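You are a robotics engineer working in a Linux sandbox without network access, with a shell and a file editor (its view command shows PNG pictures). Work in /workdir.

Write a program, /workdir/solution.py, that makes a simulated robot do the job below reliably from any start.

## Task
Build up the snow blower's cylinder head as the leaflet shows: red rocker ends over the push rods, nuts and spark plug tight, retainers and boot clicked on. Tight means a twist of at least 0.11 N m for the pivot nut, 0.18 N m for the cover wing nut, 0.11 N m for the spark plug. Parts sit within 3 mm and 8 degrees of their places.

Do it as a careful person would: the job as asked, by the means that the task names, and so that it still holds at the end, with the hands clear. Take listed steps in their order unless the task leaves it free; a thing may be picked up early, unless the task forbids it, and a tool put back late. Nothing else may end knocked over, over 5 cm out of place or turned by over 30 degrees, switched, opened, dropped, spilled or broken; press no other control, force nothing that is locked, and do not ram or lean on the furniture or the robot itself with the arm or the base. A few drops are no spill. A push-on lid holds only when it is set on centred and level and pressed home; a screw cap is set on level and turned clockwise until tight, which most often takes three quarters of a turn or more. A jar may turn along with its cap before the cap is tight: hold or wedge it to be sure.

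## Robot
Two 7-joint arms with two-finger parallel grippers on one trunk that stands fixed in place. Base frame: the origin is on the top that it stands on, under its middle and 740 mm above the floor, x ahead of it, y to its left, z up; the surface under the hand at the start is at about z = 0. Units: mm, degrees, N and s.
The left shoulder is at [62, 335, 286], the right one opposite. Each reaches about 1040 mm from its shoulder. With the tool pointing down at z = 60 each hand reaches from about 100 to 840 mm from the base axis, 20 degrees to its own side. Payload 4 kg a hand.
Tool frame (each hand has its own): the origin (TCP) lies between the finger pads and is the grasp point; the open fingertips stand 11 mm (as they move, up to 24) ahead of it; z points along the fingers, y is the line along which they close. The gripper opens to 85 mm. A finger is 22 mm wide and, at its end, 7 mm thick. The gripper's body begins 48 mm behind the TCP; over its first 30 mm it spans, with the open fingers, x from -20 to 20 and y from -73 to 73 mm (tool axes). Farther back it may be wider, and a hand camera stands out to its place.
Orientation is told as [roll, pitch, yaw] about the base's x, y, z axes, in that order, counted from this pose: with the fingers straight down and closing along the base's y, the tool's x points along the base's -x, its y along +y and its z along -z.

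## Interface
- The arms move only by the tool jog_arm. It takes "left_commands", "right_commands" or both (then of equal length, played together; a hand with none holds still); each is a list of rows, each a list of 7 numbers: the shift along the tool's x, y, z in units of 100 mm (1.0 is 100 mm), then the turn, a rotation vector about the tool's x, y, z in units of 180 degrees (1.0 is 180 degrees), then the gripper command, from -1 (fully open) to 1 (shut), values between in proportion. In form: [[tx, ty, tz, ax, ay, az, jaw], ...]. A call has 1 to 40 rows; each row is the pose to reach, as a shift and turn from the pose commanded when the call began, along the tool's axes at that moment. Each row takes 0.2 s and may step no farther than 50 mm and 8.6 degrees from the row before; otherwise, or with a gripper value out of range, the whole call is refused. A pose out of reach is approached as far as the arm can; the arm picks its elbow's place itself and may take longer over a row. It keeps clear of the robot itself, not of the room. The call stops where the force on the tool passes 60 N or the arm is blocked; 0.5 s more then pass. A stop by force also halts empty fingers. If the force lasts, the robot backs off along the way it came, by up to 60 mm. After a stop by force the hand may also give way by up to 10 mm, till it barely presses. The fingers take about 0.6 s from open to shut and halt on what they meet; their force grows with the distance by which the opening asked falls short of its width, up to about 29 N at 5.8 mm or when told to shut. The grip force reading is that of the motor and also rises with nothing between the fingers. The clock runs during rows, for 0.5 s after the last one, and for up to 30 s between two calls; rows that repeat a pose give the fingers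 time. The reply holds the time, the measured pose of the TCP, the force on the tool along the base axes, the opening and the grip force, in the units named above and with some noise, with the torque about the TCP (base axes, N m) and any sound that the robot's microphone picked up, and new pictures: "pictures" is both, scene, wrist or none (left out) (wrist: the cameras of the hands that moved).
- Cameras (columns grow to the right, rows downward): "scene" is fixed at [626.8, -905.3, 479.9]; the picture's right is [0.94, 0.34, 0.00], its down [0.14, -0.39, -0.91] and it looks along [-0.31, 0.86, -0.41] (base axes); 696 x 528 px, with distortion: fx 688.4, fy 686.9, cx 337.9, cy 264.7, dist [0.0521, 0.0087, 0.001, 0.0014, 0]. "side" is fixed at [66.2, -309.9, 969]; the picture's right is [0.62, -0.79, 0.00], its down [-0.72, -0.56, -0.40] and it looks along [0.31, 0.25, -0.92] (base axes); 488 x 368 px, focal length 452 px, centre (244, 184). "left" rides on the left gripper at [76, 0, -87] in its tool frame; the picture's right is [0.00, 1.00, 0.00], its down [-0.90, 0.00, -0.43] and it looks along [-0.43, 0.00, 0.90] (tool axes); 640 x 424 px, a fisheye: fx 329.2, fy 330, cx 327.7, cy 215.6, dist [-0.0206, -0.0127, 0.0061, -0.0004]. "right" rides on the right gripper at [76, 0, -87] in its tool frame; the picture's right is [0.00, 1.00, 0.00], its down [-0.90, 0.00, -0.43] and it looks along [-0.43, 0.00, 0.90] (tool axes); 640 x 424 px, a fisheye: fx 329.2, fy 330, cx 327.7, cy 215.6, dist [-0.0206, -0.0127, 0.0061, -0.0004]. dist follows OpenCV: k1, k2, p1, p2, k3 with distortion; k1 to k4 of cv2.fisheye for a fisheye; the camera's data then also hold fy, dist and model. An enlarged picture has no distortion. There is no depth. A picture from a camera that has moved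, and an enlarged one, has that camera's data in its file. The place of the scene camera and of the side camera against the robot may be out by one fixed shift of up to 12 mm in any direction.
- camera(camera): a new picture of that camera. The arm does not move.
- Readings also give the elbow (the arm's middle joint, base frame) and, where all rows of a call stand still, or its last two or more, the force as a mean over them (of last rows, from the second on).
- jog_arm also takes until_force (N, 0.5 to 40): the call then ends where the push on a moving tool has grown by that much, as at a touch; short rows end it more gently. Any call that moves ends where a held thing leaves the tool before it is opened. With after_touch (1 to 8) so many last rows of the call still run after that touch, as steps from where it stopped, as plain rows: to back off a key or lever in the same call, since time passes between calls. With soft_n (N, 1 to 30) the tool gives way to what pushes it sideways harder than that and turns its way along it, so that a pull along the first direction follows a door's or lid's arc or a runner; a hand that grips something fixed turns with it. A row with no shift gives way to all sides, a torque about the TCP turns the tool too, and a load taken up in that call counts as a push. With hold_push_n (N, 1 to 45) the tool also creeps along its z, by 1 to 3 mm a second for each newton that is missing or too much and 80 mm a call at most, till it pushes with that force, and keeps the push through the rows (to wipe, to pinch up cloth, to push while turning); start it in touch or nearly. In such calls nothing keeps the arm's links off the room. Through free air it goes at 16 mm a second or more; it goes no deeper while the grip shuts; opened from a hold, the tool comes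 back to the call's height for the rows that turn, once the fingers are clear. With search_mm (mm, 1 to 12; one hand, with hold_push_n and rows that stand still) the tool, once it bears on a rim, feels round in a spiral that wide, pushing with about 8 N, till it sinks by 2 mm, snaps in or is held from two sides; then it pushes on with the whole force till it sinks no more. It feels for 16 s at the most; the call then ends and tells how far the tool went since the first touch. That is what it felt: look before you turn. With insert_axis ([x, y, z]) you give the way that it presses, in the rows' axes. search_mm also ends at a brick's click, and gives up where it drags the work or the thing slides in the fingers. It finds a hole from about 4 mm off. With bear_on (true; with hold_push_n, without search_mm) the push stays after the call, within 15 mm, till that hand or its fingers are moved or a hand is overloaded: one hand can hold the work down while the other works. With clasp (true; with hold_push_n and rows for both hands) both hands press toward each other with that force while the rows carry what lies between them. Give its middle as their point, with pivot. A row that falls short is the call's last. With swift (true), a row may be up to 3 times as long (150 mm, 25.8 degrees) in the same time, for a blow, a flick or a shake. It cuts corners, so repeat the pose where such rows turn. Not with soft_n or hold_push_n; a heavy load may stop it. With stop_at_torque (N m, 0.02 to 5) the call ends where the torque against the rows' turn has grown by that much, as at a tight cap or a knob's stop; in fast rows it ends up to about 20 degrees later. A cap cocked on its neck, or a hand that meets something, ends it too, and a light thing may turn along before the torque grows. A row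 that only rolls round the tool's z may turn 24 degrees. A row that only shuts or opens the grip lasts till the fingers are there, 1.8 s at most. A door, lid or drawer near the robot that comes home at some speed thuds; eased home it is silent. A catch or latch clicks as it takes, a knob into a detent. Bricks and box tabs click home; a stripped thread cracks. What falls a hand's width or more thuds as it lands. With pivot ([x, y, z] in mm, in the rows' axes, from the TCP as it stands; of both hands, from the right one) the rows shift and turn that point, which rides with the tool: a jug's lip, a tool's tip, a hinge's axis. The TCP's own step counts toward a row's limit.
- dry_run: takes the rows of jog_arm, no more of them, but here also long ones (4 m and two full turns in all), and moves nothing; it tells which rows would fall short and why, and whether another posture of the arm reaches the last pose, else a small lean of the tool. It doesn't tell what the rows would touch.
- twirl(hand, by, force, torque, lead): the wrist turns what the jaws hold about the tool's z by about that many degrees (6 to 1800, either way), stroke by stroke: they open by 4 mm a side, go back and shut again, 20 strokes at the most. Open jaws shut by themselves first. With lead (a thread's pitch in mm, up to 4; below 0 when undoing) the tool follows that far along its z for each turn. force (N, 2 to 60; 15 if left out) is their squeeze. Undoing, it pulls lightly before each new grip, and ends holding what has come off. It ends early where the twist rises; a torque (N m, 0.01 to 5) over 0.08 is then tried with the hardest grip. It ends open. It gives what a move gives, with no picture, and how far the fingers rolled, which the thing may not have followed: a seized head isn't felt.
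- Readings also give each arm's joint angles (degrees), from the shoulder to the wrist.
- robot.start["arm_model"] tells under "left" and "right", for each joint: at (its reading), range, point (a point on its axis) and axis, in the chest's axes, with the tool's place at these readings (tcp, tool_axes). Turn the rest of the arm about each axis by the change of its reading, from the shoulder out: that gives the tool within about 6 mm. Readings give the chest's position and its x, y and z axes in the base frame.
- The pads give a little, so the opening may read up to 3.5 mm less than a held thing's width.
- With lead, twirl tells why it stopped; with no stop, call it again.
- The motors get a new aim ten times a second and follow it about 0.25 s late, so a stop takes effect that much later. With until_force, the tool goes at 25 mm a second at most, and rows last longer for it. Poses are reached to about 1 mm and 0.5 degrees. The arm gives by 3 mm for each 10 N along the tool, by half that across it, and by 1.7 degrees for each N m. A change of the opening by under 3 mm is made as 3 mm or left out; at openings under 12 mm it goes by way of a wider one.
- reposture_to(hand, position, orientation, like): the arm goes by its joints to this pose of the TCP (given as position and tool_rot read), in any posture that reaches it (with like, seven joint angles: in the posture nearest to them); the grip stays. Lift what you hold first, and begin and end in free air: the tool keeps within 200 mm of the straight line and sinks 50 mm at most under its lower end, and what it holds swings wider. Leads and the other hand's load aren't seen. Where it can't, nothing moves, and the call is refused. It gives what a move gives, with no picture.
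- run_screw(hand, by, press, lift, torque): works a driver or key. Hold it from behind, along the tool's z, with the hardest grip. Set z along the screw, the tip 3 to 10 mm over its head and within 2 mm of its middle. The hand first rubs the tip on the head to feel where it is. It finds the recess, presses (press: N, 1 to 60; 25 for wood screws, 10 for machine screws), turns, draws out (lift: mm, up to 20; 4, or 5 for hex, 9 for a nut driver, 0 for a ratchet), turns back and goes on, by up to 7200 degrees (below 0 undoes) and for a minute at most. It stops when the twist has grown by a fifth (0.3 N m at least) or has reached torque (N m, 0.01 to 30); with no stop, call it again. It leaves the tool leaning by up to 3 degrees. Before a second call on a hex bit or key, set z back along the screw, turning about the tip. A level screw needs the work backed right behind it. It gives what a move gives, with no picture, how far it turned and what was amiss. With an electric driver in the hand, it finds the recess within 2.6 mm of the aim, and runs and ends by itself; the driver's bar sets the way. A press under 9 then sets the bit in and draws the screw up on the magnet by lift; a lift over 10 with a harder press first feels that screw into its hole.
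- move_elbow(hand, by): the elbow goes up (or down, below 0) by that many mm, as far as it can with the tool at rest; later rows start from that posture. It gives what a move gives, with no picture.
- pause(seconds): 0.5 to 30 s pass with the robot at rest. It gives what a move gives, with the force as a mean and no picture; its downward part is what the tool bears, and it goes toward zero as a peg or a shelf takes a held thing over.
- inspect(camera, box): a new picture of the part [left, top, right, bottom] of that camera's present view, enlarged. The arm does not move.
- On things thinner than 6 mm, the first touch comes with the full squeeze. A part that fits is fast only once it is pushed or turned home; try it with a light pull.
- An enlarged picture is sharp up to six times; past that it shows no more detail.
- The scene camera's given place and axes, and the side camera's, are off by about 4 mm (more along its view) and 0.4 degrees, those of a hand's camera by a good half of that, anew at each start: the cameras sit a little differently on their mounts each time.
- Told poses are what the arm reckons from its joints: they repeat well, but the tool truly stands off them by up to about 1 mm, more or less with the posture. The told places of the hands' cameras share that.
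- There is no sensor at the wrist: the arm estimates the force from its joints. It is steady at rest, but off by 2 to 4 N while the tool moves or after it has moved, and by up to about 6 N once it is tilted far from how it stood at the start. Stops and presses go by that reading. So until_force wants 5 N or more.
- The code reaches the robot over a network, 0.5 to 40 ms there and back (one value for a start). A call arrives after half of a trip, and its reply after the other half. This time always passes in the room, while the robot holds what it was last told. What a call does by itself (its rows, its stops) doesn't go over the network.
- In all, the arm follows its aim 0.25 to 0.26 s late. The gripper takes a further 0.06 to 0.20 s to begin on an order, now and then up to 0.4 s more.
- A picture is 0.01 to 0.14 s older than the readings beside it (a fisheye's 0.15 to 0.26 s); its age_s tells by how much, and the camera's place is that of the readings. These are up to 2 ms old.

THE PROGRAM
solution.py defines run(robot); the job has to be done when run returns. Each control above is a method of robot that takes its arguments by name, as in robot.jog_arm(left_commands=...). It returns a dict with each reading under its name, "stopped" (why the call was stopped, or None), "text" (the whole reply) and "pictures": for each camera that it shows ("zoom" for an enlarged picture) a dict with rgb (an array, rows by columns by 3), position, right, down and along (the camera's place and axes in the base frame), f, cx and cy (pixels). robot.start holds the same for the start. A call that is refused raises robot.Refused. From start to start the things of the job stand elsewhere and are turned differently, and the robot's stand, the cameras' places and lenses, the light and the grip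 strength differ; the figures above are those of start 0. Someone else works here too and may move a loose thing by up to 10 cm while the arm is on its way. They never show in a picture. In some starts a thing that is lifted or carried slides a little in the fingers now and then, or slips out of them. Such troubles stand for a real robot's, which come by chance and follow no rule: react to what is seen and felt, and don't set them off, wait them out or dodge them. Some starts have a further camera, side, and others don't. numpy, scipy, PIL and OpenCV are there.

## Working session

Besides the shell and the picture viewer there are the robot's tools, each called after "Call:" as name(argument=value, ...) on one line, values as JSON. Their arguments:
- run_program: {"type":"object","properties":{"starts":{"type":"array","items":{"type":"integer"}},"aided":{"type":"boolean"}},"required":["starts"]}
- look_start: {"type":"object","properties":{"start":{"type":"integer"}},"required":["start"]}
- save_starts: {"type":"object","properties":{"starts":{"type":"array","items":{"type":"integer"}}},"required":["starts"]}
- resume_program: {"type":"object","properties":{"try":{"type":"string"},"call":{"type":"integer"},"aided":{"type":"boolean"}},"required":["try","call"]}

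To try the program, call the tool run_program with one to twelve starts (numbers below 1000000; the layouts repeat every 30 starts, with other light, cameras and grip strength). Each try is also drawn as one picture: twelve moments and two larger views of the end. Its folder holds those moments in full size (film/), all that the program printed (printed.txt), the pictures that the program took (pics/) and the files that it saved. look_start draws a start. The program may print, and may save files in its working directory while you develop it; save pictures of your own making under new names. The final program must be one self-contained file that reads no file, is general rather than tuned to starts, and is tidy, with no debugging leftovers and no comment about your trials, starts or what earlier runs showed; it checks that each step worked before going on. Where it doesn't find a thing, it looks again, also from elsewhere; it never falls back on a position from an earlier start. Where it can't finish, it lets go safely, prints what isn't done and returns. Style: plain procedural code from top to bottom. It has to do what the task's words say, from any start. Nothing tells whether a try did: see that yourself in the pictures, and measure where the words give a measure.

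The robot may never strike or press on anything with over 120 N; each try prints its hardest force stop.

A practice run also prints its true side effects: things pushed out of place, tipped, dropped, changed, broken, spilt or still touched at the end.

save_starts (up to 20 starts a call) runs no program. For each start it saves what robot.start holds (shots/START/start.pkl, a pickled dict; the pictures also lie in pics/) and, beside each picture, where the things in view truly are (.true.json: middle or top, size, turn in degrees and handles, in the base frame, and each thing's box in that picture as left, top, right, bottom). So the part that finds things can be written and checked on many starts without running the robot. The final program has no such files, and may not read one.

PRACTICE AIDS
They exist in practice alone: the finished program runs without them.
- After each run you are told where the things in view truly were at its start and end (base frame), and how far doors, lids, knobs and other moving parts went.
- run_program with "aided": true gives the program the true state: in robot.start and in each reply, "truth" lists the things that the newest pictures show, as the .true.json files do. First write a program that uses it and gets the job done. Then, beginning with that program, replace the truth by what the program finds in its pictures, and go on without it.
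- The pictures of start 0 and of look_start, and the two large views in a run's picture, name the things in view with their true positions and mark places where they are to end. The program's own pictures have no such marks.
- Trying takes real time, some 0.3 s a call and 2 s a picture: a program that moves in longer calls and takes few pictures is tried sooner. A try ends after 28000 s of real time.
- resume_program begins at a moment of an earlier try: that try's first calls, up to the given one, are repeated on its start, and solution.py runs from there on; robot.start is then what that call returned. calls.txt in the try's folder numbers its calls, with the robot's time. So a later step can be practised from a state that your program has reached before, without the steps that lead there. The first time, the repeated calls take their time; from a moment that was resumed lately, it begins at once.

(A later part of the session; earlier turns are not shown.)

Call:
run_program(starts=[210,211,212,215,217,218,219,221,224,226,236,238])

```text
start 210: the program ran to its end; ended at 1699 s after 926 calls; force stops 0; side effects: none; picture: runs/032_start210/film.png
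truly, at the start (base frame, mm): cylinder head middle [354.0, -170.0, 72.0], turned -45.0 degrees; valve spring middle [139.0, -81.0, 11.0], turned -69.0 degrees; push rod middle [187.0, 110.0, 45.0], turned -45.0 degrees; rocker arm middle [182.0, 60.0, 19.0], turned 59.0 degrees; valve spring middle [183.0, -112.0, 11.0], turned 39.0 degrees; push rod middle [301.0, -4.0, 45.0], turned -45.0 degrees; rocker arm middle [289.0, 56.0, 15.0], turned -103.0 degrees; valve cover middle [522.0, -390.0, 52.0], turned -99.0 degrees; spring retainer middle [81.0, 17.0, 16.0], turned 27.0 degrees; pivot nut middle [167.0, 132.0, 7.0], turned -173.0 degrees; spring retainer middle [214.0, -90.0, 16.0], turned -45.0 degrees; pivot nut middle [263.0, 1.0, 19.0], turned -141.0 degrees; cover wing nut middle [414.0, -341.0, 9.0], turned 161.0 degrees; spark plug middle [543.0, -194.0, 14.0], turned 15.0 degrees; plug boot middle [495.0, -258.0, 22.0], turned 58.0 degrees; leaflet middle [602.0, -58.0, 133.0], turned -45.0 degrees
truly, at the end (base frame, mm): cylinder head middle [353.0, -170.0, 72.0], turned -45.0 degrees; valve spring middle [298.0, -157.0, 63.0], turned -106.0 degrees; push rod middle [375.0, -148.0, 53.0], turned -117.0 degrees; rocker arm middle [353.0, -170.0, 93.0], turned -46.0 degrees; valve spring middle [332.0, -191.0, 63.0], turned 57.0 degrees; push rod middle [340.0, -115.0, 53.0], turned -106.0 degrees; rocker arm middle [319.0, -135.0, 93.0], turned -46.0 degrees; valve cover middle [337.0, -153.0, 92.0], turned -45.0 degrees; spring retainer middle [298.0, -157.0, 78.0], turned -18.0 degrees; pivot nut middle [319.0, -136.0, 104.0], turned -9.0 degrees; spring retainer middle [332.0, -191.0, 78.0], turned -23.0 degrees; pivot nut middle [353.0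, -170.0, 104.0], turned 109.0 degrees; cover wing nut middle [336.0, -153.0, 140.0], turned 95.0 degrees; spark plug middle [400.0, -216.0, 74.0], turned -14.0 degrees; plug boot middle [400.0, -216.0, 94.0], turned 119.0 degrees; parts board middle [541.0, -329.0, 12.0], turned -45.0 degrees
The cylinder head is built up.
real 3970 cpu 176 views 193 troubles 0

start 211: the program ran to its end; ended at 1604 s after 887 calls; force stops 0; side effects: none; picture: runs/032_start211/film.png
truly, at the start (base frame, mm): cylinder head middle [358.0, -238.0, 72.0], turned -49.0 degrees; valve spring middle [128.0, -129.0, 11.0], turned -43.0 degrees; push rod middle [187.0, 39.0, 45.0], turned -45.0 degrees; rocker arm middle [271.0, 16.0, 7.0], turned -17.0 degrees; valve spring middle [209.0, -107.0, 23.0], turned 65.0 degrees; push rod middle [301.0, -74.0, 45.0], turned -45.0 degrees; rocker arm middle [270.0, -101.0, 19.0], turned -121.0 degrees; valve cover middle [506.0, -517.0, 49.0], turned -81.0 degrees; spring retainer middle [117.0, -31.0, 16.0], turned 73.0 degrees; pivot nut middle [123.0, 28.0, 8.0], turned -137.0 degrees; spring retainer middle [66.0, -42.0, 10.0], turned -125.0 degrees; pivot nut middle [213.0, -23.0, 19.0], turned -40.0 degrees; cover wing nut middle [432.0, -409.0, 21.0], turned 81.0 degrees; spark plug middle [594.0, -309.0, 9.0], turned 35.0 degrees; plug boot middle [477.0, -355.0, 22.0], turned -41.0 degrees; leaflet middle [637.0, -139.0, 133.0], turned -45.0 degrees
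truly, at the end (base frame, mm): cylinder head middle [358.0, -238.0, 72.0], turned -48.0 degrees; valve spring middle [305.0, -222.0, 63.0], turned 102.0 degrees; push rod middle [381.0, -219.0, 53.0], turned -124.0 degrees; rocker arm middle [327.0, -202.0, 93.0], turned -49.0 degrees; valve spring middle [336.0, -257.0, 63.0], turned 77.0 degrees; push rod middle [350.0, -182.0, 53.0], turned -112.0 degrees; rocker arm middle [358.0, -238.0, 93.0], turned -49.0 degrees; valve cover middle [343.0, -220.0, 92.0], turned -48.0 degrees; spring retainer middle [336.0, -258.0, 78.0], turned -17.0 degrees; pivot nut middle [326.0, -202.0, 104.0], turned -15.0 degrees; spring retainer middle [304.0, -222.0, 78.0], turned -172.0 degrees; pivot nut middle [358.0, -238.0, 104.0], turned -97.0 degrees; cover wing nut middle [342.0, -220.0, 140.0], turned 68.0 degrees; spark plug middle [402.0, -287.0, 74.0], turned -179.0 degrees; plug boot middle [402.0, -287.0, 94.0], turned -82.0 degrees; parts board middle [541.0, -400.0, 12.0], turned -45.0 degrees
The cylinder head is built up.
real 3877 cpu 176 views 195 troubles 0

start 212: the simulator could not run this start; take another

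start 215: the program ran to its end; ended at 1830 s after 999 calls; force stops 0; side effects: none; picture: runs/032_start215/film.png
truly, at the start (base frame, mm): cylinder head middle [354.0, -170.0, 72.0], turned -45.0 degrees; valve spring middle [116.0, -42.0, 11.0], turned 138.0 degrees; push rod middle [187.0, 110.0, 45.0], turned -45.0 degrees; rocker arm middle [201.0, 48.0, 19.0], turned -45.0 degrees; valve spring middle [154.0, -100.0, 10.0], turned 139.0 degrees; push rod middle [301.0, -4.0, 45.0], turned -45.0 degrees; rocker arm middle [239.0, 10.0, 19.0], turned -45.0 degrees; valve cover middle [579.0, -382.0, 52.0], turned -56.0 degrees; spring retainer middle [101.0, 23.0, 16.0], turned -45.0 degrees; pivot nut middle [257.0, 90.0, 7.0], turned 87.0 degrees; spring retainer middle [214.0, -90.0, 16.0], turned -45.0 degrees; pivot nut middle [257.0, -47.0, 19.0], turned -45.0 degrees; cover wing nut middle [463.0, -359.0, 21.0], turned 121.0 degrees; spark plug middle [438.0, -288.0, 22.0], turned 77.0 degrees; plug boot middle [482.0, -426.0, 20.0], turned -137.0 degrees; parts board middle [552.0, -342.0, 12.0], turned -56.0 degrees
truly, at the end (base frame, mm): cylinder head middle [354.0, -170.0, 72.0], turned -45.0 degrees; valve spring middle [299.0, -156.0, 63.0], turned 49.0 degrees; push rod middle [375.0, -149.0, 53.0], turned -102.0 degrees; rocker arm middle [320.0, -135.0, 93.0], turned -48.0 degrees; valve spring middle [332.0, -190.0, 63.0], turned -56.0 degrees; push rod middle [341.0, -114.0, 53.0], turned -57.0 degrees; rocker arm middle [354.0, -169.0, 93.0], turned -47.0 degrees; valve cover middle [337.0, -153.0, 92.0], turned -45.0 degrees; spring retainer middle [298.0, -157.0, 78.0], turned -26.0 degrees; pivot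 nut middle [320.0, -136.0, 104.0], turned 130.0 degrees; spring retainer middle [332.0, -191.0, 78.0], turned -32.0 degrees; pivot nut middle [354.0, -170.0, 104.0], turned -164.0 degrees; cover wing nut middle [337.0, -153.0, 140.0], turned 93.0 degrees; spark plug middle [400.0, -216.0, 74.0], turned 60.0 degrees; plug boot middle [400.0, -216.0, 94.0], turned 82.0 degrees; parts board middle [552.0, -342.0, 12.0], turned -56.0 degrees
The cylinder head is built up.
real 4262 cpu 171 views 188 troubles 1

start 217: the program ran to its end; ended at 1617 s after 871 calls; force stops 0; side effects: none; picture: runs/032_start217/film.png
truly, at the start (base frame, mm): cylinder head middle [353.0, -203.0, 72.0], turned -129.0 degrees; valve spring middle [139.0, -14.0, 23.0], turned -45.0 degrees; push rod middle [187.0, 110.0, 45.0], turned -45.0 degrees; rocker arm middle [201.0, 48.0, 19.0], turned -45.0 degrees; valve spring middle [133.0, -80.0, 10.0], turned 139.0 degrees; push rod middle [301.0, -4.0, 45.0], turned -45.0 degrees; rocker arm middle [239.0, 10.0, 19.0], turned -45.0 degrees; valve cover middle [559.0, -402.0, 52.0], turned 62.0 degrees; spring retainer middle [95.0, 12.0, 16.0], turned -161.0 degrees; pivot nut middle [176.0, 139.0, 7.0], turned 41.0 degrees; spring retainer middle [116.0, 51.0, 16.0], turned 85.0 degrees; pivot nut middle [166.0, 67.0, 19.0], turned 175.0 degrees; cover wing nut middle [460.0, -345.0, 21.0], turned 0.0 degrees; spark plug middle [553.0, -268.0, 22.0], turned -11.0 degrees; plug boot middle [516.0, -296.0, 22.0], turned -176.0 degrees; leaflet middle [659.0, -84.0, 133.0], turned -55.0 degrees
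truly, at the end (base frame, mm): cylinder head middle [353.0, -203.0, 72.0], turned -129.0 degrees; valve spring middle [330.0, -184.0, 63.0], turned -141.0 degrees; push rod middle [377.0, -222.0, 53.0], turned -154.0 degrees; rocker arm middle [354.0, -203.0, 93.0], turned -131.0 degrees; valve spring middle [360.0, -146.0, 63.0], turned 18.0 degrees; push rod middle [406.0, -184.0, 53.0], turned -127.0 degrees; rocker arm middle [384.0, -166.0, 93.0], turned -129.0 degrees; valve cover middle [368.0, -184.0, 92.0], turned 51.0 degrees; spring retainer middle [360.0, -146.0, 78.0], turned -53.0 degrees; pivot nut middle [353.0, -203.0, 104.0], turned -69.0 degrees; spring retainer middle [330.0, -184.0, 78.0], turned -11.0 degrees; pivot nut middle [383.0, -165.0, 104.0], turned 163.0 degrees; cover wing nut middle [368.0, -184.0, 140.0], turned 80.0 degrees; spark plug middle [312.0, -254.0, 74.0], turned 22.0 degrees; plug boot middle [312.0, -254.0, 94.0], turned 139.0 degrees; parts board middle [541.0, -329.0, 12.0], turned -45.0 degrees
The cylinder head is built up.
real 3798 cpu 179 views 185 troubles 0

start 218: the program ran to its end; ended at 1856 s after 996 calls; force stops 0; side effects: none; picture: runs/032_start218/film.png
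truly, at the start (base frame, mm): cylinder head middle [317.0, -76.0, 72.0], turned -108.0 degrees; valve spring middle [68.0, 57.0, 23.0], turned -45.0 degrees; push rod middle [117.0, 180.0, 45.0], turned -45.0 degrees; rocker arm middle [182.0, 16.0, 19.0], turned -134.0 degrees; valve spring middle [106.0, 18.0, 23.0], turned -45.0 degrees; push rod middle [230.0, 67.0, 45.0], turned -45.0 degrees; rocker arm middle [165.0, 113.0, 19.0], turned -27.0 degrees; valve cover middle [525.0, -305.0, 52.0], turned -52.0 degrees; spring retainer middle [1.0, 83.0, 11.0], turned 68.0 degrees; pivot nut middle [235.0, 121.0, 8.0], turned -46.0 degrees; spring retainer middle [38.0, 165.0, 4.0], turned -58.0 degrees; pivot nut middle [199.0, 60.0, 19.0], turned -45.0 degrees; cover wing nut middle [441.0, -248.0, 21.0], turned 126.0 degrees; spark plug middle [553.0, -208.0, 22.0], turned 92.0 degrees; plug boot middle [432.0, -316.0, 22.0], turned 171.0 degrees; parts board middle [496.0, -267.0, 12.0], turned -52.0 degrees
truly, at the end (base frame, mm): cylinder head middle [317.0, -75.0, 72.0], turned -108.0 degrees; valve spring middle [305.0, -20.0, 63.0], turned -142.0 degrees; push rod middle [346.0, -84.0, 53.0], turned -138.0 degrees; rocker arm middle [334.0, -29.0, 93.0], turned -110.0 degrees; valve spring middle [289.0, -66.0, 63.0], turned -61.0 degrees; push rod middle [362.0, -39.0, 53.0], turned -112.0 degrees; rocker arm middle [318.0, -76.0, 93.0], turned -109.0 degrees; valve cover middle [326.0, -52.0, 92.0], turned 72.0 degrees; spring retainer middle [304.0, -20.0, 78.0], turned 157.0 degrees; pivot nut middle [332.0, -30.0, 104.0], turned -21.0 degrees; spring retainer middle [289.0, -66.0, 78.0], turned 19.0 degrees; pivot nut middle [317.0, -75.0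, 104.0], turned -24.0 degrees; cover wing nut middle [325.0, -52.0, 140.0], turned 90.0 degrees; spark plug middle [296.0, -138.0, 74.0], turned -34.0 degrees; plug boot middle [296.0, -138.0, 94.0], turned -168.0 degrees; parts board middle [496.0, -267.0, 12.0], turned -52.0 degrees
The cylinder head is built up.
real 4156 cpu 188 views 206 troubles 1

start 219: the program ran to its end; ended at 1838 s after 1046 calls; force stops 0; side effects: none; picture: runs/032_start219/film.png
truly, at the start (base frame, mm): cylinder head middle [336.0, -183.0, 72.0], turned -46.0 degrees; valve spring middle [139.0, -78.0, 11.0], turned -171.0 degrees; push rod middle [187.0, 110.0, 45.0], turned -45.0 degrees; rocker arm middle [201.0, 48.0, 19.0], turned -45.0 degrees; valve spring middle [177.0, -52.0, 23.0], turned -45.0 degrees; push rod middle [301.0, -4.0, 45.0], turned -45.0 degrees; rocker arm middle [239.0, 10.0, 19.0], turned -45.0 degrees; valve cover middle [549.0, -385.0, 52.0], turned -127.0 degrees; spring retainer middle [97.0, 6.0, 16.0], turned -51.0 degrees; pivot nut middle [136.0, 74.0, 19.0], turned -85.0 degrees; spring retainer middle [214.0, -90.0, 16.0], turned -45.0 degrees; pivot nut middle [257.0, -47.0, 19.0], turned -45.0 degrees; cover wing nut middle [450.0, -323.0, 21.0], turned -45.0 degrees; spark plug middle [467.0, -235.0, 22.0], turned -55.0 degrees; plug boot middle [432.0, -369.0, 10.0], turned -123.0 degrees; parts board middle [541.0, -329.0, 12.0], turned -45.0 degrees
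truly, at the end (base frame, mm): cylinder head middle [335.0, -183.0, 72.0], turned -46.0 degrees; valve spring middle [314.0, -203.0, 63.0], turned -175.0 degrees; push rod middle [357.0, -162.0, 53.0], turned -95.0 degrees; rocker arm middle [303.0, -148.0, 93.0], turned -49.0 degrees; valve spring middle [281.0, -169.0, 63.0], turned -31.0 degrees; push rod middle [324.0, -127.0, 53.0], turned -79.0 degrees; rocker arm middle [337.0, -183.0, 93.0], turned -48.0 degrees; valve cover middle [320.0, -166.0, 92.0], turned -46.0 degrees; spring retainer middle [281.0, -169.0, 78.0], turned -8.0 degrees; pivot nut middle [302.0, -149.0, 104.0], turned 126.0 degrees; spring retainer middle [314.0, -204.0, 78.0], turned -119.0 degrees; pivot nut middle [335.0, -183.0, 104.0], turned -117.0 degrees; cover wing nut middle [319.0, -166.0, 140.0], turned -94.0 degrees; spark plug middle [381.0, -231.0, 74.0], turned -61.0 degrees; plug boot middle [381.0, -231.0, 94.0], turned -30.0 degrees; parts board middle [541.0, -329.0, 12.0], turned -45.0 degrees
The cylinder head is built up.
real 4282 cpu 165 views 192 troubles 3

start 221: the program ran to its end; ended at 1566 s after 847 calls; force stops 0; side effects: none; picture: runs/032_start221/film.png
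truly, at the start (base frame, mm): cylinder head middle [400.0, -129.0, 72.0], turned 138.0 degrees; valve spring middle [100.0, -37.0, 11.0], turned -168.0 degrees; push rod middle [187.0, 110.0, 45.0], turned -45.0 degrees; rocker arm middle [201.0, 48.0, 19.0], turned -45.0 degrees; valve spring middle [156.0, -47.0, 23.0], turned -2.0 degrees; push rod middle [301.0, -4.0, 45.0], turned -45.0 degrees; rocker arm middle [291.0, 78.0, 7.0], turned -80.0 degrees; valve cover middle [589.0, -368.0, 52.0], turned -39.0 degrees; spring retainer middle [101.0, 23.0, 16.0], turned -45.0 degrees; pivot nut middle [144.0, 66.0, 19.0], turned -45.0 degrees; spring retainer middle [214.0, -90.0, 16.0], turned -45.0 degrees; pivot nut middle [257.0, -47.0, 19.0], turned -45.0 degrees; cover wing nut middle [481.0, -364.0, 21.0], turned -43.0 degrees; spark plug middle [577.0, -250.0, 19.0], turned 58.0 degrees; plug boot middle [503.0, -320.0, 22.0], turned -74.0 degrees; parts board middle [552.0, -338.0, 12.0], turned -39.0 degrees
truly, at the end (base frame, mm): cylinder head middle [400.0, -129.0, 72.0], turned 138.0 degrees; valve spring middle [456.0, -139.0, 63.0], turned -138.0 degrees; push rod middle [381.0, -151.0, 53.0], turned -98.0 degrees; rocker arm middle [400.0, -128.0, 93.0], turned 137.0 degrees; valve spring middle [421.0, -107.0, 63.0], turned 76.0 degrees; push rod middle [416.0, -184.0, 53.0], turned -56.0 degrees; rocker arm middle [436.0, -161.0, 93.0], turned 137.0 degrees; valve cover middle [419.0, -145.0, 92.0], turned -42.0 degrees; spring retainer middle [456.0, -139.0, 78.0], turned -70.0 degrees; pivot nut middle [436.0, -161.0, 104.0], turned 171.0 degrees; spring retainer middle [421.0, -107.0, 78.0], turned -51.0 degrees; pivot nut middle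 [400.0, -129.0, 104.0], turned 130.0 degrees; cover wing nut middle [418.0, -145.0, 140.0], turned -89.0 degrees; spark plug middle [351.0, -85.0, 74.0], turned -43.0 degrees; plug boot middle [351.0, -85.0, 94.0], turned -88.0 degrees; parts board middle [552.0, -338.0, 12.0], turned -39.0 degrees
The cylinder head is built up.
real 3839 cpu 177 views 188 troubles 2

start 224: the program ran to its end; ended at 1438 s after 811 calls; force stops 0; side effects: none; picture: runs/032_start224/film.png
truly, at the start (base frame, mm): cylinder head middle [267.0, -99.0, 72.0], turned -41.0 degrees; valve spring middle [113.0, 42.0, 23.0], turned -158.0 degrees; push rod middle [117.0, 180.0, 45.0], turned -45.0 degrees; rocker arm middle [130.0, 119.0, 19.0], turned -45.0 degrees; valve spring middle [89.0, 11.0, 23.0], turned 111.0 degrees; push rod middle [230.0, 67.0, 45.0], turned -45.0 degrees; rocker arm middle [168.0, 81.0, 19.0], turned -45.0 degrees; valve cover middle [410.0, -352.0, 48.0], turned -142.0 degrees; spring retainer middle [30.0, 94.0, 16.0], turned -45.0 degrees; pivot nut middle [91.0, 153.0, 19.0], turned -112.0 degrees; spring retainer middle [237.0, 108.0, 10.0], turned 98.0 degrees; pivot nut middle [202.0, 55.0, 19.0], turned 97.0 degrees; cover wing nut middle [380.0, -252.0, 21.0], turned -45.0 degrees; spark plug middle [468.0, -102.0, 9.0], turned 6.0 degrees; plug boot middle [422.0, -210.0, 32.0], turned -45.0 degrees; leaflet middle [599.0, -15.0, 133.0], turned -41.0 degrees
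truly, at the end (base frame, mm): cylinder head middle [267.0, -99.0, 72.0], turned -41.0 degrees; valve spring middle [247.0, -121.0, 63.0], turned -159.0 degrees; push rod middle [287.0, -76.0, 53.0], turned -69.0 degrees; rocker arm middle [267.0, -99.0, 93.0], turned -42.0 degrees; valve spring middle [211.0, -90.0, 63.0], turned 83.0 degrees; push rod middle [250.0, -45.0, 53.0], turned -63.0 degrees; rocker arm middle [231.0, -67.0, 93.0], turned -42.0 degrees; valve cover middle [249.0, -83.0, 92.0], turned 139.0 degrees; spring retainer middle [247.0, -122.0, 78.0], turned -87.0 degrees; pivot nut middle [231.0, -67.0, 104.0], turned -79.0 degrees; spring retainer middle [211.0, -90.0, 78.0], turned 166.0 degrees; pivot nut middle [267.0, -99.0, 104.0], turned -7.0 degrees; cover wing nut middle [249.0, -83.0, 140.0], turned -83.0 degrees; spark plug middle [316.0, -142.0, 74.0], turned 79.0 degrees; plug boot middle [316.0, -142.0, 94.0], turned -78.0 degrees; parts board middle [470.0, -258.0, 12.0], turned -45.0 degrees
The cylinder head is built up.
real 3481 cpu 160 views 179 troubles 0

start 226: the simulator could not run this start; take another

start 236: the program ran to its end; ended at 1510 s after 885 calls; force stops 2, the hardest at 60 N; side effects: head plug is still touched; head cover is still touched; picture: runs/032_start236/film.png
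truly, at the start (base frame, mm): cylinder head middle [358.0, -173.0, 72.0], turned 39.0 degrees; valve spring middle [231.0, -36.0, 23.0], turned 89.0 degrees; push rod middle [187.0, 110.0, 45.0], turned -45.0 degrees; rocker arm middle [201.0, 48.0, 19.0], turned -45.0 degrees; valve spring middle [124.0, -57.0, 11.0], turned 149.0 degrees; push rod middle [301.0, -4.0, 45.0], turned -45.0 degrees; rocker arm middle [305.0, 46.0, 15.0], turned 127.0 degrees; valve cover middle [557.0, -359.0, 52.0], turned 129.0 degrees; spring retainer middle [80.0, -20.0, 4.0], turned 30.0 degrees; pivot nut middle [163.0, 74.0, 19.0], turned -177.0 degrees; spring retainer middle [236.0, -104.0, 11.0], turned -7.0 degrees; pivot nut middle [313.0, -49.0, 8.0], turned 51.0 degrees; cover wing nut middle [424.0, -373.0, 9.0], turned 23.0 degrees; spark plug middle [468.0, -227.0, 11.0], turned 140.0 degrees; plug boot middle [496.0, -426.0, 15.0], turned -128.0 degrees; parts board middle [542.0, -323.0, 12.0], turned -46.0 degrees
truly, at the end (base frame, mm): cylinder head middle [358.0, -174.0, 72.0], turned 39.0 degrees; valve spring middle [339.0, -227.0, 63.0], turned 144.0 degrees; push rod middle [339.0, -150.0, 53.0], turned -12.0 degrees; rocker arm middle [357.0, -174.0, 93.0], turned 37.0 degrees; valve spring middle [376.0, -197.0, 63.0], turned 95.0 degrees; push rod middle [302.0, -180.0, 53.0], turned -64.0 degrees; rocker arm middle [320.0, -204.0, 93.0], turned 37.0 degrees; valve cover middle [602.0, -367.0, 52.0], turned 122.0 degrees; spring retainer middle [377.0, -197.0, 78.0], turned 9.0 degrees; pivot nut middle [358.0, -174.0, 104.0], turned 149.0 degrees; spring retainer middle [339.0, -227.0, 78.0], turned 57.0 degrees; pivot nut middle [320.0,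 -204.0, 104.0], turned -6.0 degrees; cover wing nut middle [424.0, -373.0, 9.0], turned 23.0 degrees; spark plug middle [572.0, -320.0, 96.0], turned 28.0 degrees; plug boot middle [497.0, -426.0, 15.0], turned -132.0 degrees; parts board middle [545.0, -324.0, 12.0], turned -46.0 degrees
Not finished: there is no free way for the right hand. Still to be fitted: plug, cover, wing nut, boot.
The hand could not be drawn back: the right hand was stopped on its way.
real 3627 cpu 179 views 178 troubles 15

start 238: the simulator could not run this start; take another
```

```bash
cd /workdir; ls runs | grep 032; ls runs/032_start212 runs/032_start226 runs/032_start238 2>&1 | head; grep -nE "TROUBLE|SHUNNED|SWING|leant|thud|left the tool|^PUSH|=====STEP|^PLAN|^forget|^found" runs/032_start236/log.txt | cut -c1-220 | tail -50
```

```text
032_start210
032_start211
032_start212
032_start215
032_start217
032_start218
032_start219
032_start221
032_start224
032_start226
032_start236
032_start238
runs/032_start212:
cp_0.pkl
cp_1.pkl
cp_10.pkl
cp_11.pkl
cp_12.pkl
cp_2.pkl
cp_3.pkl
cp_4.pkl
cp_5.pkl
487:SWING right [-34.  41.   0. 100. -57.  72. -41.] [-34.  37.   2.  99. -56.  76. -44.]
491:TROUBLE there is no free way for the right hand
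496:SWING right [-30.  50.   0.  80. -45.  88. -41.] [-31.  46.   0.  79. -45.  91. -44.]
500:TROUBLE there is no free way for the right hand
505:SWING right [ -37.   28.   -7.  133. -105.   44.  -21.] [-36.  21.  -5. 133. -96.  45. -32.]
509:TROUBLE there is no free way for the right hand
514:SWING right [-32.  37.  -0. 105. -72.  58. -45.] [-31.  34.   3. 104. -70.  61. -49.]
518:TROUBLE there is no free way for the right hand
523:SWING right [-28.  56.   1.  61. -47.  95. -51.] [-29.  55.  -0.  60. -46.  97. -53.]
527:TROUBLE there is no free way for the right hand
546:PLAN retainer 1 ('right', 1, array([ 0.26,  0.97,  0.  ,  0.  ,  0.97, -0.26,  0.  ,  0.  ,  0.  ,  0.  , -1.  , 21.26]), 1.9, 3.6)
586:=====STEP 3 retainer t 558.7 real 1246
596:PLAN retainer 2 ('right', 2, array([ 0.  ,  1.  ,  0.  ,  0.  ,  0.26,  0.  , -0.97, 18.46, -0.97,  0.  , -0.26, 13.23]), 2.6, 3.6)
623:PLAN retainer 2 ('right', 1, array([-1.  ,  0.  ,  0.  ,  0.  ,  0.  ,  1.  ,  0.  ,  0.  ,  0.  ,  0.  , -1.  , 21.26]), 1.6, 4.0)
663:=====STEP 4 rod t 630.7 real 1377
671:PLAN rod 1 ('right', 1, array([-0.5 ,  0.87,  0.  ,  0.  ,  0.87,  0.5 ,  0.  ,  0.  ,  0.  ,  0.  , -1.  , 37.94]), 4.0, 4.0)
703:=====STEP 5 rod t 672.1 real 1449
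711:PLAN rod 2 ('right', 1, array([ 0.87,  0.5 ,  0.  ,  0.  ,  0.5 , -0.87,  0.  ,  0.  ,  0.  ,  0.  , -1.  , 37.94]), 4.0, 4.0)
740:=====STEP 6 rocker t 706.1 real 1503
754:PLAN rocker 1 ('right', 1, array([-0. ,  1. ,  0. ,  0. ,  1. ,  0. ,  0. , 27. ,  0. ,  0. , -1. , 20.5]), 2.7, 4.0)
764:#421 jog_arm right {'right_commands': 18} t 727.0 p [272.6, -30.1, 238.9] r [-0.1, 0.4, -96.2] F [-0.8, 0.5, -1.5] T [0.17, -0.04, -0.03] g 0.0 21.5 q [68, 12, 16, 106, -4, 62, 34] ['heard: thud', 'stopped in row 10 
765:TROUBLE the right hand was stopped on its way
767:forget rocker 1 [272.7 -30.  239.1]
777:found rocker 1 [255.35 -29.73  17.69] [ 0. -0.  1.]
788:PLAN rocker 1 ('right', 1, array([ -0.,   1.,   0.,   0.,   1.,   0.,   0., -27.,   0.,   0.,  -1.,  19.]), 1.2, 2.9)
818:=====STEP 7 rocker t 767.7 real 1598
830:PLAN rocker 2 ('right', 1, array([ 0. , -1. ,  0. ,  0. , -1. , -0. ,  0. , 27. ,  0. , -0. , -1. , 20.5]), 1.7, 4.0)
863:=====STEP 8 nut t 806.6 real 1664
877:PLAN nut 1 ('right', 1, array([ 0.5 ,  0.87,  0.  ,  0.  ,  0.87, -0.5 ,  0.  ,  0.  ,  0.  ,  0.  , -1.  , 21.44]), 4.0, 4.0)
1141:=====STEP 9 nut t 1134.2 real 2289
1153:PLAN nut 2 ('right', 2, array([ 0.  ,  1.  ,  0.  ,  0.  ,  0.26,  0.  , -0.97, 22.16, -0.97,  0.  , -0.26,  5.94]), np.float64(3.9), 1.0)
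1182:PLAN nut 2 ('right', 1, array([-0.87,  0.5 ,  0.  ,  0.  ,  0.5 ,  0.87,  0.  ,  0.  ,  0.  ,  0.  , -1.  , 19.44]), 1.7, 4.0)
1379:=====STEP 10 plug t 1415.0 real 2803
1390:PLAN plug 1 ('right', 3, array([-0.13,  0.  , -0.99, 17.12, -0.99,  0.  ,  0.13,  5.79,  0.  ,  1.  ,  0.  ,  0.  ]), 2.5, 4.0)
1402:SWING right [ 4. 32.  6. 84. -4. 64.  5.] [ 1. 30. -0. 82.  0. 68.  1.]
1406:TROUBLE there is no free way for the right hand
1411:SWING right [  5.  31.   6.  84.  -3.  65. -16.] [  2.  30.  -0.  82.   0.  68. -19.]
1415:TROUBLE there is no free way for the right hand
1420:SWING right [  6.  31.   6.  83.  -4.  66. -36.] [  2.  30.  -0.  81.   0.  69. -39.]
1424:TROUBLE the right hand was stopped on its way
1429:SWING right [  2.  32.   1.  83.  -0.  66. -39.] [  2.  31.  -0.  81.   0.  69. -40.]
1433:TROUBLE there is no free way for the right hand
1438:SWING right [  9.  33.  12.  81.  -8.  68. -74.] [  2.  31.   0.  80.  -0.  70. -80.]
1442:TROUBLE there is no free way for the right hand
1447:SWING right [  6.  33.   8.  80.  -5.  68. -96.] [  2.  31.   0.  79.  -0.  70. -99.]
1451:TROUBLE there is no free way for the right hand
1456:SWING right [   5.   33.    7.   81.   -5.   67. -116.] [   1.   32.    0.   79.   -1.   69. -119.]
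1460:TROUBLE there is no free way for the right hand
1465:SWING right [   5.   33.    8.   80.   -6.   67. -135.] [   1.   32.    0.   79.   -1.   69. -139.]
1469:TROUBLE there is no free way for the right hand
```

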